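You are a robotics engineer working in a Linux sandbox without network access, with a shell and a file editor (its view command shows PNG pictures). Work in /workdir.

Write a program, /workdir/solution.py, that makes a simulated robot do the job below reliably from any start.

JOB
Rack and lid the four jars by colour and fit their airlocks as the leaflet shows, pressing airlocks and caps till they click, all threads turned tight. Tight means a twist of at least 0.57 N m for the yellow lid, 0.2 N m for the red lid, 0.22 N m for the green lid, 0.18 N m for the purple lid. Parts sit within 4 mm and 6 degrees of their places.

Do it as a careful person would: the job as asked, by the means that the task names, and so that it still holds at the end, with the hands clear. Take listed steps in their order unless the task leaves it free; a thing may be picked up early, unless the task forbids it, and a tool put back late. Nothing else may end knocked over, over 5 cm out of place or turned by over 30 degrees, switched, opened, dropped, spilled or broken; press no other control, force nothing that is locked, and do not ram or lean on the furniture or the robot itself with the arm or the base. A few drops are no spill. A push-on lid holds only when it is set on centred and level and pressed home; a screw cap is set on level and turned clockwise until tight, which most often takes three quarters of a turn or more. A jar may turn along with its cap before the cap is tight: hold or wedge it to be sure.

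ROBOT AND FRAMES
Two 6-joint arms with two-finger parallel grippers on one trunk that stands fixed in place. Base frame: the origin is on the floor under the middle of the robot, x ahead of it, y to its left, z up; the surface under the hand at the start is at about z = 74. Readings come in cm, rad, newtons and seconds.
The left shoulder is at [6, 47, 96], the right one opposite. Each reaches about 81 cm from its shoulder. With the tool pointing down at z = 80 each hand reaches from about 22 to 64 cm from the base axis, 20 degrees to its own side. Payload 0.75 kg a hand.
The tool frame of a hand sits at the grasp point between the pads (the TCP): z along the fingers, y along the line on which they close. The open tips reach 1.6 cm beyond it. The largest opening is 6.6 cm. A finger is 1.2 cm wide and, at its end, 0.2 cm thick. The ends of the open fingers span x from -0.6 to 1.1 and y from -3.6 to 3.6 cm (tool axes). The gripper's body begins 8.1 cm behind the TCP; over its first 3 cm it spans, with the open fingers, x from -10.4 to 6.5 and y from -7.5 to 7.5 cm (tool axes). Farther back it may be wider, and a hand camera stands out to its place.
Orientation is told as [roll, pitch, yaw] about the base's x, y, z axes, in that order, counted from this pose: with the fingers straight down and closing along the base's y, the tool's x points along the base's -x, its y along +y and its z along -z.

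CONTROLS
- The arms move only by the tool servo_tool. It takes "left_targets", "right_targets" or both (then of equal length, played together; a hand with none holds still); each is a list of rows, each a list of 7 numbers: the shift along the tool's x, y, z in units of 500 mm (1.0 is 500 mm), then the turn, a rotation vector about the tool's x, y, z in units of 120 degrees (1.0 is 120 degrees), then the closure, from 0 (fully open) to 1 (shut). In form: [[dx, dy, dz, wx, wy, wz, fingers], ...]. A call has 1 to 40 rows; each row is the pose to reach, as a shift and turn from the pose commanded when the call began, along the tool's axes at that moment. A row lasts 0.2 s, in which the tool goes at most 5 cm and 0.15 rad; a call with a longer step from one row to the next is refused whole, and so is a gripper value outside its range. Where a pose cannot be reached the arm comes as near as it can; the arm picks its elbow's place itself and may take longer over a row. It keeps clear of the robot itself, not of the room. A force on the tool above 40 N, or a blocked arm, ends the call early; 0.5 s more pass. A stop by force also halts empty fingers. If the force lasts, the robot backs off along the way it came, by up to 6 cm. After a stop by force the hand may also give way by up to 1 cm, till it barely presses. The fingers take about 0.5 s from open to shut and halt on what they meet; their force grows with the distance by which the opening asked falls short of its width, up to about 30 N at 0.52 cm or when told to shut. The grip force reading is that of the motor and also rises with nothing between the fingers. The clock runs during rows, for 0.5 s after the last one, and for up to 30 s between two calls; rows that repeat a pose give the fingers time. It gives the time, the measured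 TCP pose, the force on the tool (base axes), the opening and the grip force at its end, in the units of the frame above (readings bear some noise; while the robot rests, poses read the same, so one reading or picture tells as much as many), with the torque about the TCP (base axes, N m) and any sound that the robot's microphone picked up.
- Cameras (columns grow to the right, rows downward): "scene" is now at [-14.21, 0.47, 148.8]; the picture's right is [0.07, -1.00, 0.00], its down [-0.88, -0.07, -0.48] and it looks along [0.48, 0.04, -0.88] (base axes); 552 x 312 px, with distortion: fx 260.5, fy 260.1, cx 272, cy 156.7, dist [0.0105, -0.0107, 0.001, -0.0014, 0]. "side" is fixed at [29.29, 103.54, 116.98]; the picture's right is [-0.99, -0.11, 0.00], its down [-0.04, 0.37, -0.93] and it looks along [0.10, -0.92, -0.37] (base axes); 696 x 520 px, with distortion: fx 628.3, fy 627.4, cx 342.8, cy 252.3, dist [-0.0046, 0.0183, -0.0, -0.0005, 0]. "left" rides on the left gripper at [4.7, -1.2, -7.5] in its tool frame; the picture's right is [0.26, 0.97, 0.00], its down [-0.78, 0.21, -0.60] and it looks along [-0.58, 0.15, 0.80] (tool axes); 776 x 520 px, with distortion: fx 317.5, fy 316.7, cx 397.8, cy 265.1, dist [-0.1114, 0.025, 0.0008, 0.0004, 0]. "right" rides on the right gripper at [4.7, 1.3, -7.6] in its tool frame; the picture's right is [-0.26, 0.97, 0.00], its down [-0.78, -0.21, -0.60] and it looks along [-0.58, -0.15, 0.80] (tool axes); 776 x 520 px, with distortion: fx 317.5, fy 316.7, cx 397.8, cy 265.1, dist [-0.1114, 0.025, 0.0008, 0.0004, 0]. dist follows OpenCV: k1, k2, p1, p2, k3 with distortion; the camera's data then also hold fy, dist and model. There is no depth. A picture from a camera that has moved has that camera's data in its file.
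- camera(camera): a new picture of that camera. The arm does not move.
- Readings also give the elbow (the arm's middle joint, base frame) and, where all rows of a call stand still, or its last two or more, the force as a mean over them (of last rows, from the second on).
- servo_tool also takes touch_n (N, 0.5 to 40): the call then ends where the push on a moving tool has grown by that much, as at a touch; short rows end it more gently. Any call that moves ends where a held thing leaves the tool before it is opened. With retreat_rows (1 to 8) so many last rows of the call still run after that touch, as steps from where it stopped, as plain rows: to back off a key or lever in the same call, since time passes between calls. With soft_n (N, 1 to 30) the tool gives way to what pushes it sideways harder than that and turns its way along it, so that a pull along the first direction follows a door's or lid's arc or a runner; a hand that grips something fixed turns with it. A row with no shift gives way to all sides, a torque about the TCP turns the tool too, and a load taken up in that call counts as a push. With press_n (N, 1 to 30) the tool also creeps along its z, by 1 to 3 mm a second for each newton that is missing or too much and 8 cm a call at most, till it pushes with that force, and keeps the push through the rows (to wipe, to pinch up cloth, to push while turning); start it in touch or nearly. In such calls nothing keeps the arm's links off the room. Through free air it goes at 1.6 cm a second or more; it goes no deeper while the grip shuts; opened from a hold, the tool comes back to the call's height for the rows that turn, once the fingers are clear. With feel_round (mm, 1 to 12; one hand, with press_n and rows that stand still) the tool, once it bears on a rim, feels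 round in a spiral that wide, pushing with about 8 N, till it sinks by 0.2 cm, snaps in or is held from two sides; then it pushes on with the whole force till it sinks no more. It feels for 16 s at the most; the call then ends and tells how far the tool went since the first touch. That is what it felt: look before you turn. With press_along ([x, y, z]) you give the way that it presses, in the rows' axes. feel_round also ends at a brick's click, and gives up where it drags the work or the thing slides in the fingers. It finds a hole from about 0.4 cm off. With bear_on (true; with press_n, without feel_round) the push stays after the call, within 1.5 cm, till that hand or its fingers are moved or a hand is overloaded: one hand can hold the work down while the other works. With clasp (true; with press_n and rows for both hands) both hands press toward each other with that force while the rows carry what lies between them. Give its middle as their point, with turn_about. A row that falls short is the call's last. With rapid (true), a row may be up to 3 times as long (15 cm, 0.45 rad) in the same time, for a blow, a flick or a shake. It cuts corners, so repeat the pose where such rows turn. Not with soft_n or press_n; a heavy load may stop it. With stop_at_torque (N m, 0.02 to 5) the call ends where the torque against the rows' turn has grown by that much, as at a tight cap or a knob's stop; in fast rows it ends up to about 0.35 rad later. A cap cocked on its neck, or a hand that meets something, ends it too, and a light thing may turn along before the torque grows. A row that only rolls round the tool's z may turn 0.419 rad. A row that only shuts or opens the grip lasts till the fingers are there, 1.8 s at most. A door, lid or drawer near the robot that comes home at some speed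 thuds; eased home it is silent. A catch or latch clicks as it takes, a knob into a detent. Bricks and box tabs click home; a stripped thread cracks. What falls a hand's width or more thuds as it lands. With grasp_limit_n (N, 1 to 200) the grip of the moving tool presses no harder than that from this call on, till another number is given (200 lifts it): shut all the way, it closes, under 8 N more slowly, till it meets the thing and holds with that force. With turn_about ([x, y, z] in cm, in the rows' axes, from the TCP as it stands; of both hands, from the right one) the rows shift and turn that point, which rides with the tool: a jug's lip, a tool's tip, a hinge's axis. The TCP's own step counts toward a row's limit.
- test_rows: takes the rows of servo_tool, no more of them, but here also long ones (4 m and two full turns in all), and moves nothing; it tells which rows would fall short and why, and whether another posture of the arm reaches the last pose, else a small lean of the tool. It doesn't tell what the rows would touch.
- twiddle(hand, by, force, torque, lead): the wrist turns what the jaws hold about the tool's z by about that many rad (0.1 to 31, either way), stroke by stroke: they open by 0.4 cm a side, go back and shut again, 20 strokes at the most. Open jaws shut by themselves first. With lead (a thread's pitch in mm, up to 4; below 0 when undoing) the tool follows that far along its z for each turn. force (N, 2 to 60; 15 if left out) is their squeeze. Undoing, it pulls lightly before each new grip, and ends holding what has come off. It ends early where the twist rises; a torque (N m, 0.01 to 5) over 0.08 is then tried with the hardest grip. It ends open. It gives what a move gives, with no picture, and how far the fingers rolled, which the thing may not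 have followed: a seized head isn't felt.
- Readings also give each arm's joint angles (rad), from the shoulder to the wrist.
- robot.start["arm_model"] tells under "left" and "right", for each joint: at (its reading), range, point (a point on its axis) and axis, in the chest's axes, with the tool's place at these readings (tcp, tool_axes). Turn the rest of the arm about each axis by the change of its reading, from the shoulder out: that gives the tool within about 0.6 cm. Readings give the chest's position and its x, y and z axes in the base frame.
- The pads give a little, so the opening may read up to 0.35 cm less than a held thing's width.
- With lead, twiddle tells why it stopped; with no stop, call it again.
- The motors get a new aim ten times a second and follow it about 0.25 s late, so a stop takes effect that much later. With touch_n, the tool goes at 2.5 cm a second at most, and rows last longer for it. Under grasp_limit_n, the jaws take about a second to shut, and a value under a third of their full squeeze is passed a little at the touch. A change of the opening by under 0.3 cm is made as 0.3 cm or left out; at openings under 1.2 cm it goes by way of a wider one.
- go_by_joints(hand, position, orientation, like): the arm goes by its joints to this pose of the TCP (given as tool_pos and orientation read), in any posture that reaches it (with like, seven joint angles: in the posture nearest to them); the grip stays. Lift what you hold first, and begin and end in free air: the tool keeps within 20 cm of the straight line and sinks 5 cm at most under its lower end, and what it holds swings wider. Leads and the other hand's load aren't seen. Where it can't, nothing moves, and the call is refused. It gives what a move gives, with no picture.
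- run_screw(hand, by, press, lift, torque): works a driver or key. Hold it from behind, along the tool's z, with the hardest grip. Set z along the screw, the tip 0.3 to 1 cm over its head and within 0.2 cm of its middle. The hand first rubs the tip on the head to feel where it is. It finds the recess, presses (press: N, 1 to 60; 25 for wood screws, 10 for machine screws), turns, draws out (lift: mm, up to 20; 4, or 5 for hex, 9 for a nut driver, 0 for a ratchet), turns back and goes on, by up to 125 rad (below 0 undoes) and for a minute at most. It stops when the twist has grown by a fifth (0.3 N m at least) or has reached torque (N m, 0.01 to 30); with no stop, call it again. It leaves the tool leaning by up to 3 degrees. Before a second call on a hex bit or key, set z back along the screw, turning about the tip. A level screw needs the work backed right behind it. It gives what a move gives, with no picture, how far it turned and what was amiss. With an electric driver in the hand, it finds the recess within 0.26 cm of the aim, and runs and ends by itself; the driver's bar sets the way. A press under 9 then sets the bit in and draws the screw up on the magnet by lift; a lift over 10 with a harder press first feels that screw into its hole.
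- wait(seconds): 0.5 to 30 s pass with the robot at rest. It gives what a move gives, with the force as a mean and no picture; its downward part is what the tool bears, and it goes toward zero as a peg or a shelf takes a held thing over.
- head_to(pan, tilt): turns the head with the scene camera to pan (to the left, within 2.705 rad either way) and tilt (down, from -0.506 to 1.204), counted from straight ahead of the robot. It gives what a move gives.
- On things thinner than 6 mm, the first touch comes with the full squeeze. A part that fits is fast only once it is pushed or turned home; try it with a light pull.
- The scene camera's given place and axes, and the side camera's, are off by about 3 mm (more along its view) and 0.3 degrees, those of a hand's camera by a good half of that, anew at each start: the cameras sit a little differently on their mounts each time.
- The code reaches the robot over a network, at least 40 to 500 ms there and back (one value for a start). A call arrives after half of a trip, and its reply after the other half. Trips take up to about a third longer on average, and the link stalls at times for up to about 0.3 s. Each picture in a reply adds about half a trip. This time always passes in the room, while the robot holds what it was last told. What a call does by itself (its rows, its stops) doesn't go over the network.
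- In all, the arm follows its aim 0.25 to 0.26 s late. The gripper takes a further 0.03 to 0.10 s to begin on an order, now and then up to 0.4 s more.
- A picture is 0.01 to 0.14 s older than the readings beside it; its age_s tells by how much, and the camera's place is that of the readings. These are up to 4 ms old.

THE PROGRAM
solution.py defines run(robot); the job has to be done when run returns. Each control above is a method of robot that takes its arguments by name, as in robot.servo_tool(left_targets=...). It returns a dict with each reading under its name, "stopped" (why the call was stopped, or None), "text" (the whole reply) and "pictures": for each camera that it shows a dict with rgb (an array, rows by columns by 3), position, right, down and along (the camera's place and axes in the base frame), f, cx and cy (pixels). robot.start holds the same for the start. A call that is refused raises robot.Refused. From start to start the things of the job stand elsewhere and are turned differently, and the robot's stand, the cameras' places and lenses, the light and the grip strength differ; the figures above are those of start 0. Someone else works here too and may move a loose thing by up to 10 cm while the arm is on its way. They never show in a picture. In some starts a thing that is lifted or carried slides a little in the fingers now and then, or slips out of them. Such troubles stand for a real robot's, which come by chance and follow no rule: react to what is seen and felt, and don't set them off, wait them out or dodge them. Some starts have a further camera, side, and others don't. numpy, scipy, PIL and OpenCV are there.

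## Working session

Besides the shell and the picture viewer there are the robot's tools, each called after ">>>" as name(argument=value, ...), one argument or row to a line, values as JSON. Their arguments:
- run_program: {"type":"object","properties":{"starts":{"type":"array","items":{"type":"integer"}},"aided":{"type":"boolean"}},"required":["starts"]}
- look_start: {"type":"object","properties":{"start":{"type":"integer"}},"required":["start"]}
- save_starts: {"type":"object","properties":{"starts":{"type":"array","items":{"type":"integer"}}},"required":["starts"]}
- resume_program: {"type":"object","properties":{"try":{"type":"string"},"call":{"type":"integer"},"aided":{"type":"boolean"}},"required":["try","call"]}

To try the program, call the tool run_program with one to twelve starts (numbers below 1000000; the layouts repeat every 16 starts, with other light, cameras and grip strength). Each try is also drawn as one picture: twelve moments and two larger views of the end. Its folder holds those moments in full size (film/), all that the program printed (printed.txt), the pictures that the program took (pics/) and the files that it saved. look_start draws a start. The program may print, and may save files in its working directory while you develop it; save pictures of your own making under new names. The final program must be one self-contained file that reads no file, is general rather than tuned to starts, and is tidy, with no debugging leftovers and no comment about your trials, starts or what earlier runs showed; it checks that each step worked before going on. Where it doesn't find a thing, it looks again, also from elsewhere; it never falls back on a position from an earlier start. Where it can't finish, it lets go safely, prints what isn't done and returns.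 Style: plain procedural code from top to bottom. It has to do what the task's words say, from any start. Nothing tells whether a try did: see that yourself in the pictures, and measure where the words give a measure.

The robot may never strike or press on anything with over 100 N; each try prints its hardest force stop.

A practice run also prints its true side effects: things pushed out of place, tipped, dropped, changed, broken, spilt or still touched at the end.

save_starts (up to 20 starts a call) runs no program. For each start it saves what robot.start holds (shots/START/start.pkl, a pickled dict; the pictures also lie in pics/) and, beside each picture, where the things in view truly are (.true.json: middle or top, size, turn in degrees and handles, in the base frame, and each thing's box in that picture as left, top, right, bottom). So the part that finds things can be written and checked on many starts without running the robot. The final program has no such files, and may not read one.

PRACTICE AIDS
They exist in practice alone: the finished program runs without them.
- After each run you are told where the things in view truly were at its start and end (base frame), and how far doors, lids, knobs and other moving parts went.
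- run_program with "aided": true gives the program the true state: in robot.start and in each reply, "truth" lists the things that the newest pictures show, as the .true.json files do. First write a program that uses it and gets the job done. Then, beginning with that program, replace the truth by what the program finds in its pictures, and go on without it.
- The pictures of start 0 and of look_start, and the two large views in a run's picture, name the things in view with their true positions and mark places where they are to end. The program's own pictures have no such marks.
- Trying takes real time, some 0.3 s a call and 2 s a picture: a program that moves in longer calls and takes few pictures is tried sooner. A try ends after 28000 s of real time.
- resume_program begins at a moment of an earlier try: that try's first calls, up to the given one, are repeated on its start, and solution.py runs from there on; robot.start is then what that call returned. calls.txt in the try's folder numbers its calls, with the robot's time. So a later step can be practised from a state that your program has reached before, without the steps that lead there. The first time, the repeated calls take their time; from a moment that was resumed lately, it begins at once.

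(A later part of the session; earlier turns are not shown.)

```bash
cd /workdir && cat src/e_find.py src/f_motion.py
```

```text
# ---------------------------------------------------------------- finding things

TABLE = {"outline": np.array([[19, -75], [95, -75], [95, 90], [19, 90]], np.float32), "leaflet": None}
FURNITURE = []
CARRIERS = ("rack", "board", "holder")
PARTS = ("jar", "lid", "airlock", "float", "cap")


def ground_grid(xs, ys, z):
    x, y = np.meshgrid(xs, ys, indexing="ij")
    return np.stack([x, y, np.full(x.shape, z)], -1)


def table_margin(points):
    """How far points lie inside the table's outline."""
    corners = TABLE["outline"]
    inward = unit(np.roll(corners, -1, 0) - corners)[:, ::-1] * [-1, 1]
    return ((points[..., None, :2] - corners) * inward).sum(-1).min(-1)


def wood_colour(view):
    """How warm wood looks in this picture, and the tint and the brightness of the pale table top."""
    points = ground_grid(np.arange(20, 90), np.arange(-70, 90), TABLE_Z)
    pixels = project(view, points)
    rgb = sample(view["rgb"], pixels)[in_sight(view, pixels) & (table_margin(points) > 2)]
    rgb = np.vstack([rgb[warmth_of(rgb) > 0.4], [215, 170, 110]])
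    red, blue = chroma(rgb)
    return np.median(red - blue), np.percentile(red + blue, 25), np.percentile(rgb[:, 1], 70)


def colour_map(view, colour):
    if colour not in view:
        if colour in ("wood", "pale wood", "clear"):
            (red, blue), (warmth, tint, pale) = chroma(view["rgb"]), wood_colour(view)
            view["wood"] = ramp(red - blue - warmth, -0.24, -0.12)
            view["pale wood"] = ramp(view["rgb"][..., 1] / pale, 0.68, 0.85) * view["wood"]
            view["clear"] = ((1 - view["wood"]) * ramp(view["rgb"][..., 1], 55, 75)
                             * ramp(-abs(red + blue - tint - 0.15), -0.4, -0.3) * ramp(red - blue, -0.4, -0.25))
        else:
            view[colour] = likeness(view["rgb"], colour)
    return view[colour].astype(np.float32)


def without_specks(mask, height, width):
    return cv2.morphologyEx(np.uint8(mask), cv2.MORPH_OPEN, np.ones((height, width)))


def without_gaps(mask, size):
    return cv2.morphologyEx(np.uint8(mask), cv2.MORPH_CLOSE, np.ones((size, size)))


def largest_patch(mask):
    _, labels, stats, _ = cv2.connectedComponentsWithStats(without_specks(mask, 3, 3))
    return labels == 1 + np.argmax(np.r_[stats[1:, 4], 0])


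def find_table(view):
    """Notes the table's outline and the leaflet that leans on it."""
    points = ground_grid(np.arange(19, 100, 0.5), np.arange(-80, 100, 0.5), TABLE_Z)
    pixels = project(view, points)
    wood = largest_patch((sample(colour_map(view, "wood"), pixels) > 0.6) & in_sight(view, pixels))
    if wood.sum() > 5000:
        TABLE["outline"] = cv2.convexHull(cv2.boxPoints(cv2.minAreaRect(np.float32(points[wood][:, :2]))))[:, 0]
    paper = without_gaps(sample(colour_map(view, "clear"), pixels) > 0.6, 3)
    paper = points[largest_patch(without_specks(paper, 1, 25) * (table_margin(points) > 3))]
    if len(paper) > 300:
        foot = paper[paper[:, 0] < paper[:, 0].min() + 5]
        low, high = foot.min(0), foot.max(0)
        FURNITURE.append(({"drums": [], "boxes": [([7, 0, 12], [7, (high[1] - low[1]) / 2 + 2, 16])]},
                          pose([low[0] - 0.7, (low[1] + high[1]) / 2, TABLE_Z], turn([0, 33 * DEG, 0]))))


def carrier_marks(kind):
    """Points on a rack or board with the colour that is there (weight 1) or is not (weight -1)."""
    if kind == "rack":
        return [([[x + side, -3.8, 1.8] for side in (-2, 0, 2)], colour, 1) for colour, x in SOCKET_X.items()]
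    half_x, half_y, top = SHAPES[kind]["boxes"][0][1]
    return [(np.vstack([np.linspace(a, b, 12)[1:-1] + 1.3 * weight * out
                        for a, b, out in rectangle_sides(-top * UP, half_x, half_y)]), "pale wood", weight)
            for weight in (1, -1)]


def find_carrier(view, thing, ys):
    """Looks for the rack or a board with its middle in this range of y."""
    middles = ground_grid(np.arange(26, 64, 0.8), ys, TABLE_Z + SHAPES[thing["kind"]]["half"]).reshape(-1, 1, 3)
    marks, tries = carrier_marks(thing["kind"]), []
    maps = {colour: cv2.GaussianBlur(colour_map(view, colour), (0, 0), 1.5) for _, colour, _ in marks}
    for yaw in np.arange(-126, -53, 3) * DEG:
        worth = sum(weight * sample(maps[colour], project(view, middles + points @ turn([0, 0, yaw]).T)).mean(1)
                    for points, colour, weight in marks) / sum(weight > 0 for _, _, weight in marks)
        tries.append((worth.max(), pose(middles[np.argmax(worth), 0], turn([0, 0, yaw]))))
    worth, frame = max(tries, key=lambda found: found[0])
    if worth > 0.25:
        set_thing(thing, frame, spread(0.8, 0.02, 0.001, 0.04))
        if thing["kind"] == "rack" or view["camera"] in HANDS:
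            correct_belief(view, [thing])


def support_heights(point, radius):
    """The heights of what lies under a disc about the point."""
    spots = point + radius * np.array([[0, 0, 0], [1, 0, 0], [-1, 0, 0], [0, 1, 0], [0, -1, 0]])
    heights = np.full(len(spots), TABLE_Z)
    for thing in known_things():
        for middle, half in SHAPES[thing["kind"]]["boxes"]:
            over = (abs(to_inner(thing["pose"], spots) - middle) < half)[:, :2].all(1)
            heights[over] = np.maximum(heights[over], TABLE_Z + SHAPES[thing["kind"]]["half"] + middle[2] + half[2])
    return heights


def leaning_axes(tilt, count):
    angle = np.linspace(0, 2 * np.pi, count, endpoint=False)
    return list(np.c_[np.sin(tilt) * np.cos(angle), np.sin(tilt) * np.sin(angle), np.full(count, np.cos(tilt))])


def resting_height(kind, axis):
    """How high a part's middle is over a flat support."""
    return max(radius * norm(axis[:2]) - min(low * axis[2], high * axis[2])
               for radius, low, high in SHAPES[kind]["drums"])


def resting_poses(view, kind, pixel):
    """Ways in which a part could rest so that the middle of its colour shows at this pixel."""
    axes = [UP] + leaning_axes(90 * DEG, 24 if SHAPES[kind]["half"] > 4 else 16)
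    axes += leaning_axes(25 * DEG, 6 * (kind in ("lid", "cap")))
    poses = []
    for x in SOCKET_X.values() if "jar" in kind else ():
        for axis, lift in [(UP, 0), (UP, 2.2)] + [(axis, 1) for axis in leaning_axes(22 * DEG, 8)]:
            middle = to_outer(THINGS["rack"]["pose"], [x, SOCKET_Y, lift - 0.8]) + 5.5 * axis
            colour = middle + COLOUR_MIDDLE[kind] * axis
            if norm(point_at_height(view, pixel, colour[2]) - colour) < 3:
                poses.append(pose(middle, turn_onto(UP, axis)))
    for axis in axes:
        lift = 1.8 if kind == "airlock" and axis[2] == 1 else resting_height(kind, axis)
        to_colour = COLOUR_MIDDLE[kind] * axis
        for level in TABLE_Z + np.array([0, 1, 3.6, 4]):
            middle = point_at_height(view, pixel, level + lift + to_colour[2]) - to_colour
            if abs(support_heights(middle, 0.8) - level).min() < 0.1 and (lift != 1.8 or level > 77):
                poses.append(pose(middle, turn_onto(UP, axis)))
    return poses


def coloured_outlines(view, kind, frame):
    """Convex outlines, in pixels, that together cover the part's colour."""
    circle = np.array(leaning_axes(90 * DEG, 16))
    if kind == "lidded jar":
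        return coloured_outlines(view, "jar", frame) + coloured_outlines(view, "lid", frame @ pose(LID_HEIGHT * UP))
    if kind == "jar":
        low, high = (project(view, to_outer(frame, 2.81 * circle + z * UP)) for z in (-0.3, 1.88))
        facing = (circle + np.roll(circle, 1, 0)) @ to_inner(frame, view["frame"][:3, 3]) / 2
        groups = [np.array([low[i - 1], low[i], high[i], high[i - 1]]) for i in range(16)
                  if facing[i] >= min(2.8, facing.max())]
    elif kind == "rack":
        groups = [project(view, to_outer(frame, [a for a, _, _ in rectangle_sides(np.array([x, -3.8, 1.8]), 2.9, 1.1)]))
                  for x in SOCKET_X.values()]
    else:
        groups = [project(view, to_outer(frame, np.vstack([radius * circle + z * UP for z in (low, high)])))
                  for radius, low, high in SHAPES[kind]["drums"]]
    return [cv2.convexHull(np.float32(np.clip(group, -3000, 3000)))[:, 0] for group in groups]


def painted(size, outlines):
    canvas = np.zeros(size, np.uint8)
    for outline in outlines:
        cv2.fillConvexPoly(canvas, np.int32(outline * 16), 1, shift=4)
    return canvas


def unexplained(view, thing):
    """From -1 to 1: where the picture has this part's colour, leaving out what is hidden or taken by others."""
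    outlines = [outline for other in known_things() if other is not thing
                for outline in coloured_outlines(view, other["kind"], other["pose"])]
    free = (view["hidden"] | cv2.dilate(painted(view["hidden"].shape, outlines), np.ones((3, 3)))) == 0
    if "on table" not in view:
        height, width = free.shape
        points = point_at_height(view, np.mgrid[1:height:4, 1:width:4][::-1].transpose(1, 2, 0), TABLE_Z)
        fine = (table_margin(points) > 1).ravel()
        for solid, frame in FURNITURE:
            fine &= ~blocks_sight(solid, frame, points.reshape(-1, 3), view["frame"][:3, 3], 0.3)
        view["on table"] = cv2.resize(np.uint8(fine.reshape(points.shape[:2])), (width, height))
    return (2 * colour_map(view, thing["colour"]) * view["on table"] - 1) * free


def slide_onto(view, signs, kind, frame, reach):
    """Slides a resting pose to where its colour best covers the signs. Returns the worth and that pose."""
    outlines = coloured_outlines(view, kind, frame)
    low, high = np.vstack(outlines).min(0), np.vstack(outlines).max(0)
    scale = min(1.0, 36 / (high - low).max())
    size, border = np.int32((high - low) * scale) + 9, int(reach * scale) + 2
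    inside = painted(size[::-1], [(outline - low) * scale + 4 for outline in outlines])
    rim = cv2.dilate(inside, np.ones((7, 7))) - cv2.dilate(inside, np.ones((3, 3)))
    window = cv2.warpAffine(signs, np.c_[np.eye(2) * scale, 4 + border - low * scale],
                            tuple(map(int, size + 2 * border)))
    worth = cv2.matchTemplate(window, np.float32(0.65 * inside / inside.sum() - 0.35 * rim / rim.sum()), cv2.TM_CCORR)
    _, best, _, spot = cv2.minMaxLoc(worth)
    pixel = project(view, frame[:3, 3]) + (np.array(spot) - border) / scale
    return best, pose(point_at_height(view, pixel, frame[2, 3]), frame[:3, :3])


def colour_patches(view, signs, kind):
    """Middle and extent, in pixels, of each patch of colour that is large enough to be this part."""
    speck = 2 if view["camera"] == "scene" else 4
    _, _, stats, middles = cv2.connectedComponentsWithStats(without_gaps(without_specks(signs > 0, speck, speck), 5))
    patches = []
    for (_, _, width, height, area), middle in sorted(zip(stats[1:], middles[1:]), key=lambda patch: -patch[0][4]):
        distance = norm(point_at_height(view, middle, TABLE_Z + 3) - view["frame"][:3, 3])
        if area * (distance / view["lens"][0]) ** 2 > (1.2 if kind == "float" or view["camera"] == "scene" else 3):
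            patches.append((middle, max(width, height), distance))
    return patches[:8]


def fit_alone(view, thing, frame, deviations, reaches=(7, 4, 3)):
    """A copy of the thing, moved from this pose onto the picture's edges, and rated."""
    trial, total = dict(thing, pose=frame), np.zeros(6)
    axes = np.kron(np.eye(2), carrier_pose(thing["on"])[:3, :3])
    for reach in reaches:
        edges = matched_edges(view, trial, reach)
        if edges:
            step = solve_edges(pose_slopes(edges, trial["pose"][:3, 3]), edges["offset"], edges["score"],
                               axes / deviations ** 2 @ axes.T, -total, reach / 2, 1.2)[0]
            total += step
            trial["pose"] = nudged(trial["pose"], step)
    return rate(view, trial)


def merit(fit):
    return fit["match"] * fit["share"] ** 0.3


def best_sighting(view, thing, signs, middle, extent):
    """The likeliest resting pose of the part at one patch of its colour, if any is convincing."""
    kind = thing["kind"]
    tries = sorted((slide_onto(view, signs, kind, frame, extent / 3) for frame in resting_poses(view, kind, middle)),
                   key=lambda found: -found[0] - 0.08 * (found[1][2, 2] > 0.99))
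    fits = [dict(fit_alone(view, thing, frame, spread(0.4, 0.2, 0.12, 0.12)), cover=worth)
            for worth, frame in tries[:8] if worth > 0.3]
    best = max(fits, default=None, key=lambda fit: merit(fit) + 0.5 * fit["cover"] + 0.06 * (fit["pose"][2, 2] > 0.99))
    return best if best and best["share"] > 0.5 and best["match"] > FIRST_MATCH[kind] else None


def missing_parts(kinds):
    return [thing for thing in THINGS.values() if thing["kind"] in kinds and not (thing["known"] or thing["on"])]


def is_lidded(thing):
    return any(other["on"] == thing["name"] and other["kind"] == "lid" for other in THINGS.values())


def find_parts(view):
    """Looks in a hand's picture for all the parts that are missing."""
    for kind, colour in dict.fromkeys((thing["kind"], thing["colour"]) for thing in missing_parts(PARTS)):
        barren = [np.full(2, -99)]
        for thing in [thing for thing in missing_parts([kind]) if thing["colour"] == colour]:
            signs, sought = unexplained(view, thing), dict(thing, kind="lidded jar" if is_lidded(thing) else kind)
            for middle, extent, distance in colour_patches(view, signs, kind):
                if distance < 48 and norm(np.array(barren) - middle).min() > 3:
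                    found = best_sighting(view, sought, signs, middle, extent)
                    if found:
                        accept_sighting(view, thing, found)
                        break
                    barren.append(middle)
            else:
                break


def accept_sighting(view, thing, found):
    for other in known_things():
        alike = other["kind"] == thing["kind"] and other["colour"] == thing["colour"] and other["on"] is None
        if alike and norm(other["pose"][:3, 3] - found["pose"][:3, 3]) < 1.3 * SHAPES[thing["kind"]]["radius"]:
            other["known"] = False
    frame, tilt = found["pose"], 0.15
    if thing["kind"] == "float" and frame[2, 2] > 0.9:
        frame, tilt = pose(frame[:3, 3]), 0.01
    set_thing(thing, frame, spread(0.6, 0.45, tilt, tilt))
    riders = [other for other in THINGS.values() if other["on"] == thing["name"]]
    for rider in riders:
        rider["known"] = True
    correct_belief(view, [thing] + riders)
    thing.update(way_up=float(frame[2, 2] > 0.9), fitted=False)
    check_way_up(view, rate(view, thing))


def flipped(thing):
    """The thing's pose end for end, about the middle of what shows best."""
    middle = {"jar": 0.79, "airlock": 1.7}.get(thing["kind"], 0.0)
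    return thing["pose"] @ pose([0, 0, 2 * middle], np.diag([1.0, -1.0, -1.0]))


def way_up_evidence(view, thing):
    """Above 0 if the top is at the end believed: a float has a seam round its top, and a jar's foot looks dark."""
    eye = to_inner(thing["pose"], view["frame"][:3, 3])
    ends, sweep = (thing["pose"], flipped(thing)), [turn(angle * UP) for angle in np.linspace(-0.7, 0.7, 11)]
    if thing["kind"] == "float":
        near, end = unit(eye * [1, 1, 0]) * 1.06, np.sign(eye[2]) * UP
        arc = np.array([[way @ near + z * UP for z in np.linspace(1.1, 1.65, 12)] for way in sweep])
        pixels = np.array([project(view, to_outer(frame, arc)) for frame in ends])
        light = sample(view["rgb"], pixels)[..., 1:].mean((1, 3)) + 8
        banks = np.minimum(np.maximum.accumulate(light, 1), np.maximum.accumulate(light[:, ::-1], 1)[:, ::-1])
        seam = np.clip(25 * np.subtract(*(banks / light).max(1)), -1, 1) * (abs(thing["pose"][2, 2]) < 0.6)
        at_end, at_side = sample(view["rgb"], project(view, to_outer(thing["pose"], [1.7 * end, near])))[:, 2] + 8
        closed = np.clip(1.5 * np.log(at_end / at_side / (0.3 + 0.7 * abs(thing["pose"][2, 2]))), -0.6, 0.6)
        return in_sight(view, pixels).all() * (seam + end[2] * closed * ramp(unit(eye - 1.7 * end) @ end, 0.35, 0.55))
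    if thing["kind"] == "jar":
        upper = unit((unit(eye) + thing["pose"][2, :3]) * [1, 1, 0]) * 2.7
        arc = np.array([[way @ upper + z * UP for z in np.linspace(-5.7, -4.8, 10)] for way in sweep])
        pixels = np.array([project(view, to_outer(frame, arc)) for frame in ends])
        foot, beyond_mouth = np.median(sample(view["rgb"], pixels).mean(-1).min(-1), 1) + 8
        return in_sight(view, pixels).all() * np.clip(1.5 * np.log(beyond_mouth / foot), -1, 1)
    other_way = fit_alone(view, thing, flipped(thing), spread(0.2, 0.2, 0.05, 0.05), (4, 3))
    return np.clip(6 * (thing["match"] - other_way["match"]), -1, 1)


def check_way_up(view, thing):
    doubtful = thing["kind"] == "float" or (thing["pose"][2, 2] < 0.6 and not is_lidded(thing))
    if doubtful and thing["share"] > 0.5 and thing["match"] > 0.55 * SURE_MATCH[thing["kind"]]:
        thing["way_up"] = min(thing["way_up"] + way_up_evidence(view, thing), 3.0)
        if thing["way_up"] < 0:
            thing.update(local=flipped(thing), way_up=-thing["way_up"])
            loosen(thing, spread(0.2, 0.1, 0.05, 0.05))
            refresh()


def rate(view, thing):
    """Notes which share of the thing's edges the picture can show, and how well those match."""
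    edges = matched_edges(view, thing, 4)
    thing.update(share=edges["share"] if edges else 0.0, match=match_of(edges) if edges else 0.0)
    return thing


# ---------------------------------------------------------------- moving
# The joints are soft springs with friction. Their torques tell how far each lags behind its command,
# so commands are led ahead by what friction and a wanted push will take.

STIFFNESS = np.array([180.0, 143.0, 280.0, 55.0, 110.0, 30.0])
FRICTION = np.array([0.38, 2.2, 1.55, 0.11, 0.33, 0.06])
UNBORNE = np.array([0.0, 0.45, 0.15, 0.0, 0.0, 0.0])
SAG = np.array([0.0, 0.002, 0.0015, 0.008, 0.008, 0.0])
FULL_OPENING = 6.6


def push_torques(hand, angles, push):
    """The joint torques with which the tool pushes down by so many N."""
    return -push * jacobian(hand, angles)[2] / 100


def motor_torques(hand):
    angles, push = ARM[hand]["angles"], ARM[hand]["push"]
    _, points, axes = arm_chain(hand, angles)
    force, moment = ROBOT["reading"][hand + "_ft_force"] - push * UP, ROBOT["reading"][hand + "_wrist_torque"]
    return push_torques(hand, angles, push) - np.cross(axes, points[4] - points) @ force / 100 - axes @ moment


def command_for(hand, angles, torques):
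    return tool_at(hand, angles + torques / STIFFNESS - SAG * gravity_load(hand, angles))


def spring_torques(hand):
    """The joint torques that the lag behind the command tells."""
    angles = ARM[hand]["angles"]
    return np.nan_to_num(angles_for(hand, ARM[hand]["command"]) - angles + SAG * gravity_load(hand, angles)) * STIFFNESS


def reckon_command(hand, added_doubt):
    """Blends the command as it was sent with the one that the torques tell."""
    arm = ARM[hand]
    felt = command_for(hand, arm["angles"], motor_torques(hand))
    doubt = arm["doubt"] + added_doubt
    gain = doubt / (doubt + (300 if arm["push"] or arm["bound"] else 1))
    arm.update(command=nudged(arm["command"], gain * step_between(arm["command"], felt)), doubt=doubt * (1 - gain))


def send_commands(commands, **options):
    """One servo call for one hand or both; steps that are too long are split. False if it was stopped."""
    rows = {hand: [ARM[hand]["command"]] for hand in commands}
    for poses in zip(*commands.values()):
        steps = [step_between(rows[hand][-1], command) for hand, command in zip(commands, poses)]
        parts = int(max(max(norm(step[:3]) / 4.8, norm(step[3:]) / 0.145) for step in steps)) + 1
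        for hand, step in zip(commands, steps):
            rows[hand] += [nudged(rows[hand][-1], step * (i + 1) / parts) for i in range(parts)]
    for hand, poses in rows.items():
        options[hand + "_targets"] = [[*map(float, np.r_[step[:3, 3] / 50, turn_vector(step[:3, :3]) / (120 * DEG)]),
                                       ARM[hand]["closure"]] for step in inverse(poses[0]) @ poses[1:41]]
    reading = ROBOT["robot"].servo_tool(**options)
    ROBOT["heard"] += reading["text"]
    take_reading(reading)
    for hand, poses in rows.items():
        moved = step_between(poses[0], poses[-1])
        ARM[hand]["command"] = poses[:41][-1]
        reckon_command(hand, 0.4 + (norm(moved[:3]) / 15) ** 2 + norm(moved[3:]) ** 2)
    if reading["stopped"]:
        for hand in HANDS:
            ARM[hand]["push"] = 0.0
            reckon_command(hand, 1e6)
    return not reading["stopped"]


def commands_along(hand, path, pushes):
    """Commanded poses that lead the soft arm along true joint angles while it pushes down so hard."""
    last = ARM[hand]["angles"]
    side = np.clip((spring_torques(hand) + UNBORNE) / FRICTION, -1, 1) * (ARM[hand]["push"] == 0)
    commands = []
    for angles, push in zip(path, pushes):
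        motor = angles - joint_error(hand, angles)
        side = np.clip(side + (motor - last) / 0.0015, -1, 1)
        torques = push_torques(hand, angles, push) if push else side * FRICTION - UNBORNE
        commands.append(command_for(hand, motor, torques))
        last = motor
    return commands + [commands[-1] if pushes[-1] else command_for(hand, last, -UNBORNE)]


def follow(paths, rest=1, push=0.0):
    """Leads the hands along paths of true joint angles. False if that is impossible or was stopped."""
    if any(np.isnan(path).any() for path in paths.values()):
        return False
    count = max(len(path) for path in paths.values()) + rest
    commands = {}
    for hand, path in paths.items():
        pushes = ARM[hand]["push"] + (push - ARM[hand]["push"]) * ramp(np.arange(count), -1, min(3, count - 1))
        commands[hand] = np.array(commands_along(hand, list(path) + [path[-1]] * (count - len(path)), pushes))
        ARM[hand]["push"] = push
    return all(send_commands({hand: poses[rows] for hand, poses in commands.items()})
               for rows in np.array_split(np.arange(count + 1), count // 24 + 1))


def goal_angles(hand, tools):
    """The true joint angles at which the hand truly has these poses."""
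    return angles_for(hand, inverse(base_error(hand)) @ tools)


def line_path(hand, start, end, speed):
    """Joint angles along a straight line at about this many cm a second."""
    step = step_between(start, end)
    count = int(max(norm(step[:3]) / (0.2 * speed), norm(step[3:]) / min(0.1, 0.025 * speed))) + 1
    return goal_angles(hand, np.array([nudged(start, step * (i + 1) / count) for i in range(count)]))


def go_straight(hand, goal, speed=10.0, rest=1, push=0.0):
    return follow({hand: line_path(hand, ARM[hand]["tool"], goal, speed)}, rest, push)


def settle(hand, goal, within=0.08, tries=3):
    """Repeats small corrections till the hand rests at the goal; a joint that stays short is led further."""
    lead, before, most = 0.0, 0.0, 0.8 * FRICTION / STIFFNESS
    for _ in range(tries):
        miss = step_between(ARM[hand]["tool"], goal)
        if norm(miss[:3] * [1, 1, 0.5]) < within and norm(miss[3:]) < 0.15 * within:
            break
        short = goal_angles(hand, goal) - true_angles(hand)
        lead, before = np.clip(lead + 0.8 * short, -most, most) * (short * before > 0), short
        follow({hand: line_path(hand, ARM[hand]["tool"], goal, 3.0) + lead}, 2)


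def set_opening(hand, opening):
    ARM[hand]["closure"] = float(np.clip(1 - opening / FULL_OPENING, 0, 1))
    send_commands({hand: [ARM[hand]["command"]]})


def joint_path(hand, start, end, speed=18.0):
    probes = [tool_at(hand, start + (end - start) * s) for s in np.linspace(0, 1, 7)]
    steps = np.array([step_between(a, b) for a, b in zip(probes, probes[1:])])
    count = int(6 * max(norm(steps[:, :3]).max() / (0.2 * speed), norm(steps[:, 3:]).max() / 0.12)) + 1
    return start + (end - start) * np.c_[np.r_[0.3, 1:count + 1] / count]
```

```bash
cd /workdir && cat src/g_space.py src/h_look.py src/i_plan.py
```

```text
# ---------------------------------------------------------------- keeping clear
# A hand is a set of balls: x, y, z in its tool frame, and radius.

BODY = np.array([[x, y, -9.6, 2.3] for x in (-1.5, 1.5) for y in (-6, -3, 0, 3, 6)]
                + [[5.4, y, -8.4, 2.0] for y in (-1.3, 1.3)]
                + [[0, 0, -13, 3.9], [0, 0, -16.5, 3.9], [0, 0, -20, 4.5], [-4.5, 0, -13.5, 2.6], [-8, 0, -12.8, 3.8]])
FINGER_SLICES = np.array([[1.7, 0.55, 0.0, 0.3], [0.7, 0.85, 0.1, 0.7], [-0.5, 1.2, 0.2, 1.2], [-2.0, 1.5, 0.35, 1.8],
                          [-3.6, 1.9, 0.5, 2.4], [-5.2, 2.4, 0.65, 3.1], [-7.0, 2.2, 0.75, 3.4]])
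PLATFORM = {"drums": [], "boxes": [([-19.5, 0, 70], [40, 70, 13.3])]}
ENOUGH_ROOM = 2.5


def hand_balls(opening):
    fingers = [[0.3 + across * half, side * (opening / 2 + out), z, 0] for z, half, inner, outer in FINGER_SLICES
               for side in (-1, 1) for across, out in ((-1, inner), (1, inner), (-1, outer), (0, outer), (1, outer))]
    return np.vstack([fingers, BODY])


def surface_points(kind):
    angle = np.arange(12) * np.pi / 6
    points = [np.c_[radius * np.cos(angle), radius * np.sin(angle), 0 * angle + z]
              for radius, low, high in SHAPES[kind]["drums"] for z in np.linspace(low, high, int((high - low) / 2) + 2)]
    for middle, half in SHAPES[kind]["boxes"]:
        points += [np.linspace(a, b, int(norm(b - a)) + 1) for z in (0.5 - half[2], half[2])
                   for a, b, _ in rectangle_sides(middle + z * UP, *half[:2])]
    return np.vstack(points)


def distance_to(solid, points):
    """How far points, given in a shape's own frame, lie outside it."""
    beyond = [abs(points - middle) - half for middle, half in solid["boxes"]]
    beyond += [np.stack([norm(points[..., :2]) - radius, abs(points[..., 2] - (low + high) / 2) - (high - low) / 2], -1)
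               for radius, low, high in solid["drums"]]
    return np.min([norm(np.maximum(b, 0)) + np.minimum(b.max(-1), 0) for b in beyond], 0)


def room_around(points, radii, ignore=()):
    """For each set of balls, the least distance to the furniture and to the things at rest."""
    room = np.full(points.shape[:-1], ENOUGH_ROOM) + radii
    solids = [(SHAPES[thing["kind"]], thing["pose"]) for thing in known_things()
              if thing["name"] not in ignore and not hand_holding(thing)]
    for solid, frame in solids + FURNITURE + [(PLATFORM, np.eye(4))]:
        reach = np.hypot(solid.get("radius", np.inf), solid.get("half", 0)) + room
        near = (abs(points[..., 1] - frame[1, 3]) < reach) & (abs(points[..., 0] - frame[0, 3]) < reach)
        if near.any():
            room[near] = np.minimum(room[near], distance_to(solid, to_inner(frame, points[near])))
    return (room - radii).min(-1)


def placed_balls(tools, balls):
    return balls[:, :3] @ np.swapaxes(tools[..., :3, :3], -1, -2) + tools[..., None, :3, 3]


def clearance(tools, balls, ignore=()):
    points = placed_balls(tools, balls)
    return np.minimum(room_around(points, balls[:, 3], ignore), (points[..., 2] - balls[:, 3]).min(-1) - TABLE_Z)


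def laden_balls(hand):
    loads = [to_outer(inverse(ARM[hand]["tool"]) @ thing["pose"], surface_points(thing["kind"]))
             for thing in known_things() if hand_holding(thing) == hand]
    return np.vstack([hand_balls(ARM[hand]["opening"])] + [np.c_[load, np.zeros(len(load))] for load in loads])


def posture_cost(hand, tools):
    """How awkward each pose is for the arm; infinite where it can't be held."""
    angles = goal_angles(hand, tools)
    stretch = norm(tools[..., :3, 3] - 19.98 * tools[..., :3, 2] - SHOULDER[hand])
    fold = angles[..., 4] - 0.6 * np.minimum(np.cos(angles[..., 5]), 0)
    fine = ((angles > JOINT_LOW + 0.22) & (angles < JOINT_HIGH - [0.1, 0.07, 0.1, 0.7, 0.2, 0.22])).all(-1)
    fine &= (angles[..., 4] > 0.36) & (stretch < 58.7) & (fold < 2.2)
    cost = (np.maximum(stretch - 51, 0) / 3.5) ** 2 + 2 * ramp(-angles[..., 4], -0.65, -0.36)
    return np.where(fine, cost + 0.06 * angles[..., 5] ** 2, np.inf)


def pointing(heading, tilt):
    """The tool's axes when it points down, leant by tilt toward the heading, its camera on the near side."""
    return turn([0, 0, heading]) @ turn([0, -tilt, 0]) @ TOOL_DOWN


def spare_room(tools, ends, balls):
    """How much more room than wanted the hand has at each pose; near a way's ends it may be as tight as there."""
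    wanted = (clearance(ends, balls) - 0.3 + 0.25 * norm(tools[..., None, :3, 3] - ends[:, :3, 3])).min(-1)
    return clearance(tools, balls) - np.minimum(wanted, 2.0)


def raised(hand, tool, height, balls):
    """A handy pose at this height to which the way up from the tool's pose is clear."""
    inward = unit((SHOULDER[hand] - tool[:3, 3]) * [1, 1, 0])
    shifts = np.array([(height - tool[2, 3]) * UP + back * inward + side * np.cross(UP, inward)
                       for back in (0, -3, 2, 4, 7, 11, 16, 22) for side in (0, -4, 4, -9, 9)])
    ways = np.array([[shifted(tool, share * shift) for share in np.linspace(0.1, 1, 8)] for shift in shifts])
    awkward = np.minimum(posture_cost(hand, ways), 200)
    cramped = -np.minimum(spare_room(ways, tool[None], balls).min(1), 0)
    return ways[np.argmin(0.4 * norm(shifts[:, :2]) + awkward[:, -1] + 0.2 * awkward.mean(1) + 20 * cramped), -1]


def route_through(hand, stops, speed):
    """A path that goes straight up and down, as far as the wrist allows, and by the joints in between."""
    legs = []
    for number, (start, end) in enumerate(zip(stops, stops[1:])):
        line = line_path(hand, start, end, 0.8 * speed)
        keeps_line = len(stops) > 2 and number != 1 and (line[:, 4] > 0.3).all()
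        legs.append(line if keeps_line else joint_path(hand, goal_angles(hand, start), goal_angles(hand, end), speed))
    return np.vstack(legs)


def travel(hand, goal, speed=18.0):
    """Moves to the goal by the lowest route that keeps clear of everything."""
    ends, balls, tried = np.array([ARM[hand]["tool"], goal]), laden_balls(hand), []
    for rise in (None, 0, 3, 6, 10, 14, 19):
        tops = [] if rise is None else [raised(hand, end, ends[:, 2, 3].max() + rise, balls) for end in ends]
        stops = np.array([ends[0], *tops, goal])
        if not np.isnan(goal_angles(hand, stops)).any():
            path = route_through(hand, stops, speed)
            tools = np.array([base_error(hand) @ tool_at(hand, angles)
                              for angles in np.r_[path, (path[1:] + path[:-1]) / 2]])
            tried.append((spare_room(tools, ends, balls).min(), stops))
            if tried[-1][0] >= 0:
                break
    margin, stops = max(tried, key=lambda route: route[0], default=(-np.inf, None))
    return margin > -1.2 and follow({hand: route_through(hand, stops, speed if margin > -0.2 else speed / 2)})


def park(hand):
    side = np.sign(SHOULDER[hand][1])
    spot = pose([28, 50 * side, 105], pointing(0, 0.1))
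    return norm(ARM[hand]["tool"][:3, 3] - spot[:3, 3]) < 6 or travel(hand, spot, 22)


def go_to_see(hand, point, distance, slant=25, swing=0):
    """Puts the hand's camera so far from the point; it looks down at about this slant and swing, in degrees."""
    bearing = np.arctan2(*(point - SHOULDER[hand])[1::-1])
    turns = np.array([[a, b] for a in range(-90, 91, 15) for b in range(-20, 51, 10)])
    spot = ARM[hand]["mount"][:3, 3] * [1, 0, 1] + distance * np.array([-0.28, 0, 0.96])
    tools = np.array([pose(point, pointing(bearing + a * DEG, b * DEG)) @ pose(-spot) for a, b in turns])
    cost = posture_cost(hand, tools) + (((turns - [swing, slant - 16]) / [25, 12]) ** 2).sum(1)
    cost += 40 * (ENOUGH_ROOM - clearance(tools, laden_balls(hand)))
    return cost.min() < 60 and park(OTHER[hand]) and travel(hand, tools[np.argmin(cost)])


# ---------------------------------------------------------------- looking and searching

VIEW_ANGLES = ((28, 0), (35, 55), (35, -55), (8, 0))
IN_THE_FINGERS = np.array([0.25, 0.1, 0.25, 0.04, 0.1, 0.04])


def centred(hand, frame):
    """A round part in shut fingers lies midway between them and square to them."""
    local = inverse(ARM[hand]["tool"]) @ frame
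    square = [0, 1, 0] if abs(local[1, 2]) > 0.7 else [1, 0, 1]
    axes = turn_onto(local[:3, 2], local[:3, 2] * square) @ local[:3, :3]
    return ARM[hand]["tool"] @ pose(local[:3, 3] * [1, 0, 1], axes)


def slid_poses(hand, frame):
    """Where a held part may be after it has slid or swung in the fingers."""
    tool, frame = ARM[hand]["tool"], centred(hand, frame)
    across, closing, along = tool[:3, :3].T
    swung = [turned_about(frame, to_outer(tool, [0.3, 0, 1]), angle * closing) for angle in np.linspace(-1, 1, 9)]
    shifts = [x * across + z * along for x in (-0.6, 0, 0.6) for z in (-0.7, -0.35, 0, 0.35, 0.7, 1.05)]
    return swung + [shifted(start, shift) for start in swung[3:6] for shift in shifts]


def refit(view, thing):
    """Tries to find a thing near where it was believed, after a nudge or a slide in the fingers."""
    starts, doubt, reaches = [thing["pose"]], spread(0.6, 0.5, 0.15, 0.15), (22, 12, 6, 3)
    if thing["on"] in HANDS:
        starts, reaches = slid_poses(thing["on"], thing["pose"]), (14, 7, 3)
        doubt = IN_THE_FINGERS * [1, 0.5, 1, 1, 1, 1]
    elif thing["kind"] in CARRIERS:
        doubt = spread(1.0, 0.02, 0.001, 0.06)
    fits = sorted((fit_alone(view, thing, start, doubt, reaches) for start in starts), key=merit)
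    best = max((fit_alone(view, thing, fit["pose"], doubt) for fit in fits[-4:]), key=merit)
    if best["match"] > max(SURE_MATCH[thing["kind"]], thing["match"] + 0.07) and best["share"] > 0.6 * thing["share"]:
        set_thing(thing, best["pose"], doubt / 2, thing["on"])
        correct_belief(view, [thing])
        rate(view, thing)


def lose(thing):
    """Gives up the belief about a thing and about all that it carries; only a screwed-on lid stays with its jar."""
    for other in known_things():
        if other["on"] == thing["name"] and other["kind"] == "lid" and other["fitted"]:
            other["known"] = False
        elif other["on"] == thing["name"]:
            lose(other)
    thing.update(known=False, fitted=False, tight=False, on=None, local=thing["pose"])


def vouched_for(thing, things):
    """Whether something that is fitted on this thing is seen in its place."""
    return any(other["on"] == thing["name"] and other["fitted"]
               and ((other["share"] > 0.3 and other["match"] > 0.6) or vouched_for(other, things)) for other in things)


def look(hand, roughly=False):
    """Takes a picture with the hand's camera and brings the belief up to date with it."""
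    view = take_view(hand)
    if roughly:
        align_roughly(view)
    BELIEF["cov"][SLOTS[hand], SLOTS[hand]] += np.diag((0.01 * ARM_SPREAD) ** 2)
    things = [thing for thing in known_things()
              if norm(thing["pose"][:3, 3] - view["frame"][:3, 3]) < 36 + SHAPES[thing["kind"]]["radius"]]
    for thing in things:
        if thing["kind"] in CARRIERS:
            loosen(thing, spread(0.02, 0, 0, 0.001))
        elif not thing["fitted"] or thing["on"] in HANDS:
            loosen(thing, spread(0.02, 0.02, 0.003, 0.003) * (2.5 if thing["on"] in HANDS else 1))
    correct_belief(view, things)
    for thing in things:
        rate(view, thing)
    for thing in things:
        sure = SURE_MATCH[thing["kind"]]
        if (thing["fitted"] and thing["on"] not in HANDS) or vouched_for(thing, things):
            continue
        if thing["share"] > 0.25 and thing["match"] < sure + 0.15 * (thing["on"] in HANDS):
            refit(view, thing)
        if thing["kind"] == "rack" and thing["share"] > 0.3 and thing["match"] < 0.5 * sure:
            find_carrier(view, thing, thing["pose"][1, 3] + np.arange(-12, 12, 0.8))
        elif thing["kind"] not in CARRIERS and thing["on"] is None:
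            check_way_up(view, thing)
            if thing["share"] > 0.55 and thing["match"] < 0.55 * sure:
                lose(thing)
    find_parts(view)
    return view


def nearer_hand(point):
    return min(HANDS, key=lambda hand: norm(point - SHOULDER[hand]))


def look_at(point, turn_of_view=0, distance=26):
    hand = nearer_hand(point)
    return go_to_see(hand, point, distance, *VIEW_ANGLES[turn_of_view % len(VIEW_ANGLES)]) and look(hand)


def overview(pan=0.1, tilt=1.0):
    for hand in HANDS:
        park(hand)
        ARM[hand]["closure"] = 0.0
    take_reading(ROBOT["robot"].head_to(pan=pan, tilt=tilt))
    return take_view("scene")


def search(kinds):
    """Looks closely wherever the head's picture shows a missing part's colour, then all over the table."""
    scene = overview()
    holder, rack = THINGS["holder"]["pose"], THINGS["rack"]["pose"]
    sweep = [to_outer(holder, [x, 12, 1]) for x in (-5, 6)] + [to_outer(rack, [x, 3, 2]) for x in (-10, 10)]
    grid = ground_grid(np.arange(30, 75, 14), np.arange(-60, 80, 17), TABLE_Z + 2).reshape(-1, 3)
    visits = []
    while missing_parts(kinds) and len(visits) < 40:
        missing = missing_parts(kinds)
        hints = [point_at_height(scene, middle, TABLE_Z + (6 if thing["kind"] == "jar" else 2)) for thing in missing
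                 for middle, _, _ in colour_patches(scene, unexplained(scene, thing), thing["kind"])[:3]]
        board = THINGS["board" if missing[0]["colour"] in COLOURS else "holder"]
        home = (missing[0] if missing[0]["pose"][2, 3] else board)["pose"]
        spots = [(point, 0) for point in hints] + [(home[:3, 3], 0.9)]
        spots += [(point, 1 + norm(point - home[:3, 3]) / 60) for point in sweep]
        spots += [(point, 1.3 + norm(point - home[:3, 3]) / 60) for point in grid[table_margin(grid) > 3]]
        counts = [sum(norm(point - visit) < 5 for visit in visits) for point, _ in spots]
        choice = int(np.argmin([0.7 * count + delay for count, (_, delay) in zip(counts, spots)]))
        visits.append(spots[choice][0])
        look_at(visits[-1], counts[choice] + 3 * (choice > len(hints)))
    return not missing_parts(kinds)


def survey():
    """Finds the table and the rack, learns both arms' errors from views of the rack, and finds all parts."""
    for kind in CARRIERS:
        add_thing(kind, kind, "wood")
    for kind, colour in (("lid", None), ("jar", None), ("float", "blue"), ("airlock", "clear"), ("cap", "white")):
        for number, own in enumerate(COLOURS):
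            add_thing(f"{kind} {number + 1}" if colour else f"{own} {kind}", kind, colour or own)
    rack = THINGS["rack"]
    for pan, tilt in ((0.1, 1.0), (0.4, 0.9), (-0.3, 0.9)):
        scene = overview(pan, tilt)
        find_carrier(scene, rack, np.arange(-30, 40, 0.8))
        if rack["known"]:
            break
    else:
        return False
    find_table(scene)
    for name, side in (("board", 1), ("holder", -1)):
        find_carrier(scene, THINGS[name], rack["pose"][1, 3] + side * np.arange(20, 50, 0.8))
    for hand, side, board in (("right", 1, THINGS["holder"]), ("left", -1, THINGS["board"])):
        for slant, swing in ((25, 0), (35, 55), (15, -55)):
            go_to_see(hand, to_outer(rack["pose"], [6 * side, 0, 2]), 28, slant, swing)
            look(hand, roughly=True)
        for depth, slant, swing in ((-5, 20, 0), (11, 20, 25 * side)) if board["known"] else ():
            go_to_see(hand, to_outer(board["pose"], [3 * side, depth, 2]), 29, slant, swing)
            look(hand)
    if missing_parts(PARTS):
        search(PARTS)
    return True


def make_sure_of(thing):
    """Looks at a lying part from other sides till it is clear which end is its top."""
    for turn_of_view in (1, 2, 0, 3):
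        if thing["known"] and thing["pose"][2, 2] < 0.6 and thing["way_up"] < 0.9:
            look_at(thing["pose"][:3, 3], turn_of_view, 23)


# ---------------------------------------------------------------- choosing grasps
# A grip is a height on the part's axis, how far beyond the TCP that point lies, the width there,
# and 1 if the fingers close on the part's ends instead of its sides.
# A hold is the tool's pose in the part's frame; it may be spun freely about the part's axis.
# A place has the pose of the part in it and, unless it is flat ground, the thing whose mouth takes the part.

GRIPS = {"jar": [(4.6, 1.0, 4.4, 0), (1.6, 0.6, 5.6, 0)], "lidded jar": [(5.35, 1.0, 5.2, 0), (1.6, 0.6, 5.6, 0)],
         "lid": [(0.15, 1.05, 5.2, 0)], "cap": [(0.3, 1.15, 3.8, 0)],
         "airlock": [(2.8, 0.9, 3.2, 0), (1.0, 0.9, 3.2, 0), (-3.3, 1.15, 0.8, 0)],
         "float": [(0.6, 1.1, 2.15, 0), (-1.1, 1.1, 2.15, 0), (0.0, 1.3, 3.4, 1)]}
LOWEST_TIPS = {"jar": 3.0, "lid": -1.2, "airlock": -1.0, "float": -0.5, "cap": -1.0}
SLANTS = np.array([-135, -120, -105, -90, -70, -50, -30, -15, 0, 15, 25, 35, 45, 55, 70, 90, 105, 120, 135]) * DEG
SPINS = np.array([pose(0, turn(angle * UP)) for angle in np.arange(24) * 15 * DEG])
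SEAT_DEPTH = {"jar": 2.6, "lid": 0.75, "airlock": 2.4, "float": 1.2, "cap": 0.93}
DETOUR = 12.0
ON_ITS_SIDE = {"jar": 4, "lid": 25, "airlock": 4, "float": 4, "cap": 25}


def mouth_of(place):
    return to_outer(THINGS[place["on"]]["pose"], place["mouth"])


def seat_in(parent, kind, colour=None):
    mouth = [SOCKET_X[colour], SOCKET_Y, 1.8] if kind == "jar" else SHAPES[parent["kind"]]["half"] * UP
    place = {"on": parent["name"], "mouth": mouth}
    return dict(place, pose=pose(mouth_of(place) + (SHAPES[kind]["half"] - SEAT_DEPTH[kind]) * UP))


def part_on(parent, kind):
    return next((thing for thing in known_things() if thing["on"] == parent["name"] and thing["kind"] == kind), None)


def with_riders(thing):
    return [other["name"] for other in known_things() if thing["name"] in (other["name"], other["on"])]


def grips_of(thing):
    return GRIPS["lidded jar" if is_lidded(thing) else thing["kind"]]


def grasp_costs(hand, tools, opening, ignore):
    """How awkward and how cramped the hand is at each pose."""
    cost = posture_cost(hand, tools) + (tools[..., 2, 1] / 0.35) ** 2 + 4 * ramp(tools[..., 2, 2], -0.9, -0.4) ** 2
    cost[(tools[..., 2, 2] > -0.45) | (abs(tools[..., 2, 1]) > 0.6)] = np.inf
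    fine = np.isfinite(cost)
    if fine.any():
        balls = hand_balls(opening)
        room, room_above = (clearance(pose(rise * UP) @ tools[fine], balls, ignore) for rise in (0, 0.8))
        liftable = np.isfinite(posture_cost(hand, pose(4 * UP) @ tools[fine]))
        cramped = 3 * ramp(-room_above, -0.9, 0) ** 2 + 4 * ramp(-room, -0.4, 0) ** 2
        touching = 100 * ramp(-room, -0.05, 0.35) ** 0.5
        cost[fine] += np.where((room > -0.35) & liftable, cramped + touching, np.inf)
    return cost


def sight_cost(hand, kind, holds):
    """How badly the hand's camera sees a part held like this go into its seat."""
    cameras = holds @ ARM[hand]["mount"]
    line = unit(-(SHAPES[kind]["half"] + 0.5) * UP - cameras[..., :3, 3])
    off_middle = np.arccos((line * cameras[..., :3, 2]).sum(-1)) / DEG
    slant = np.arctan2(-holds[..., 2, 0], -holds[..., 2, 2]) / DEG
    cost = ((slant - (20 if kind == "jar" else 28)) / 14) ** 2
    cost += (kind != "jar") * (np.maximum(off_middle - 36, 0) / 3) ** 2
    tips = holds[..., 2, :] @ [0.3, 0, 1.7, 1]
    return np.where((slant > -12) & (slant < 66) & (tips > LOWEST_TIPS[kind]), cost, np.inf)


def costs_at(place, hand, thing, holds, opening):
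    """For each hold, the least cost of the hand with the part in this place, and the tool's pose for it."""
    tools = place["pose"] @ SPINS @ holds[:, None]
    cost = grasp_costs(hand, tools, opening, with_riders(thing) + [place["on"]])
    if "mouth" in place:
        cost += sight_cost(hand, thing["kind"], holds)[:, None]
    return cost.min(1), tools[np.arange(len(holds)), cost.argmin(1)]


def holds_for(grip, aside):
    height, beyond, _, by_ends = grip
    offset = pose([aside * by_ends - 0.3, aside * (1 - by_ends), -beyond])
    across = turn([90 * DEG * by_ends, 0, 0])
    return np.array([pose(height * UP, across @ pointing(0, slant)) @ offset for slant in SLANTS])


def all_costs_at(place, thing, gap=0.8, aside=0.0):
    """costs_at for each hand, grip and slant."""
    found = [[costs_at(place, hand, thing, holds_for(grip, aside), min(grip[2] + 2 * gap, FULL_OPENING))
              for grip in grips_of(thing)] for hand in HANDS]
    cost, tools = (np.array([[pair[i] for pair in row] for row in found]) for i in (0, 1))
    if thing["kind"] == "jar" and place["pose"][2, 2] < 0.8:
        cost[:, 0] = np.inf
    if thing["kind"] == "airlock":
        cost[:, 2, abs(SLANTS) < 65 * DEG] = np.inf
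    return cost, tools


def free_spots(thing):
    """A few roomy, flat spots: handy for the left arm, for the right one, and for both."""
    grid = ground_grid(np.arange(28, 60, 1.5), np.arange(-60, 70, 1.5), TABLE_Z).reshape(-1, 3)
    grid = grid[table_margin(grid) > 8]
    size = max(SHAPES[thing["kind"]]["half"], SHAPES[thing["kind"]]["radius"])
    for board in known_things():
        if board["kind"] in ("board", "holder"):
            grid[(abs(to_inner(board["pose"], grid)[:, :2]) < np.array([11.7, 12.9]) - size - 1).all(1), 2] += 1
    circle, ignore = np.array(leaning_axes(90 * DEG, 16)), with_riders(thing)
    clear = [room_around(grid[:, None] + radius * circle + 0.9 * UP, 0, ignore) > 0.8
             for radius in np.arange(0, size + 6, 1.0)]
    room = np.cumprod(clear, 0).sum(0) - 1 - size
    left, right = (norm((grid - SHOULDER[hand])[:, :2]) for hand in HANDS)
    spots = []
    for cost in [abs(left - 38) + 0.15 * right, abs(right - 38) + 0.15 * left] + [np.maximum(left, right)] * 3:
        cost = np.where(room >= 1, cost - 2.5 * room, np.inf)
        for spot in spots:
            cost[norm(grid - spot) < 5] = np.inf
        if np.isfinite(cost.min()):
            spots.append(grid[np.argmin(cost)])
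    return spots


def stopovers(thing, goal):
    """Places where the part can be put down to be taken anew."""
    kind = thing["kind"]
    places = [{"on": None, "pose": pose(spot + resting_height(kind, axis) * UP, turn_onto(UP, axis))}
              for spot in free_spots(thing) for axis in [UP] * (kind != "airlock") + leaning_axes(90 * DEG, 8)]
    if kind == "airlock":
        lids = [lid for lid in known_things() if lid["tight"] and lid["name"] != goal["on"]]
        places += [seat_in(lid, kind) for lid in lids if (part_on(lid, kind) or thing) is thing]
    return places


def routes_to(thing, goal):
    """The stopovers with the cost from each on to the goal, and the cost to the goal from each grasp."""
    places = stopovers(thing, goal)
    direct = onward = all_costs_at(goal, thing, 0.5)[0]
    costs = [all_costs_at(place, thing)[0] for place in places]
    for _ in range(3):
        for place, cost in zip(places, costs):
            place["onward"] = DETOUR + ON_ITS_SIDE[thing["kind"]] * (place["pose"][2, 2] < 0.5) + (cost + onward).min()
        onward = np.min([direct] + [place["onward"] + cost for place, cost in zip(places, costs)], 0)
    return places, onward


def best_grasp(thing, onward):
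    """The best way to take a part. In a tight spot the fingers open less, and one passes closer than the other."""
    options = []
    tight = [(0.5, aside, spin, 8) for aside in (-0.28, 0.28) for spin in (-5, 0, 5)]
    for gap, aside, spin, extra in [(1.0, 0, 0, 0), (0.55, 0, 0, 2), (0.55, 0, 7.5, 2)] + tight:
        place = {"on": None, "pose": thing["pose"] @ pose(0, turn(spin * DEG * UP))}
        cost, tools = all_costs_at(place, thing, gap, aside)
        cost = cost + extra + onward + thing.get("failures", 0)
        index = np.unravel_index(np.argmin(cost), cost.shape)
        width = grips_of(thing)[index[1]][2]
        options.append({"cost": cost[index], "index": index, "hand": HANDS[index[0]], "width": width,
                        "opening": min(width + 2 * gap, FULL_OPENING), "hold": inverse(thing["pose"]) @ tools[index]})
        if cost[index] < 8:
            break
    return min(options, key=lambda option: option["cost"])


def best_place(hand, thing, goal, places):
    """Where to take the held part, as it really sits in the fingers, and the tool's pose there."""
    options = []
    for place in [goal] + places:
        cost, tools = costs_at(place, hand, thing, inverse(thing["local"])[None], ARM[hand]["opening"] + 1)
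        options.append((cost[0] + place.get("onward", 0), place, tools[0]))
    return min(options, key=lambda option: option[0])
```

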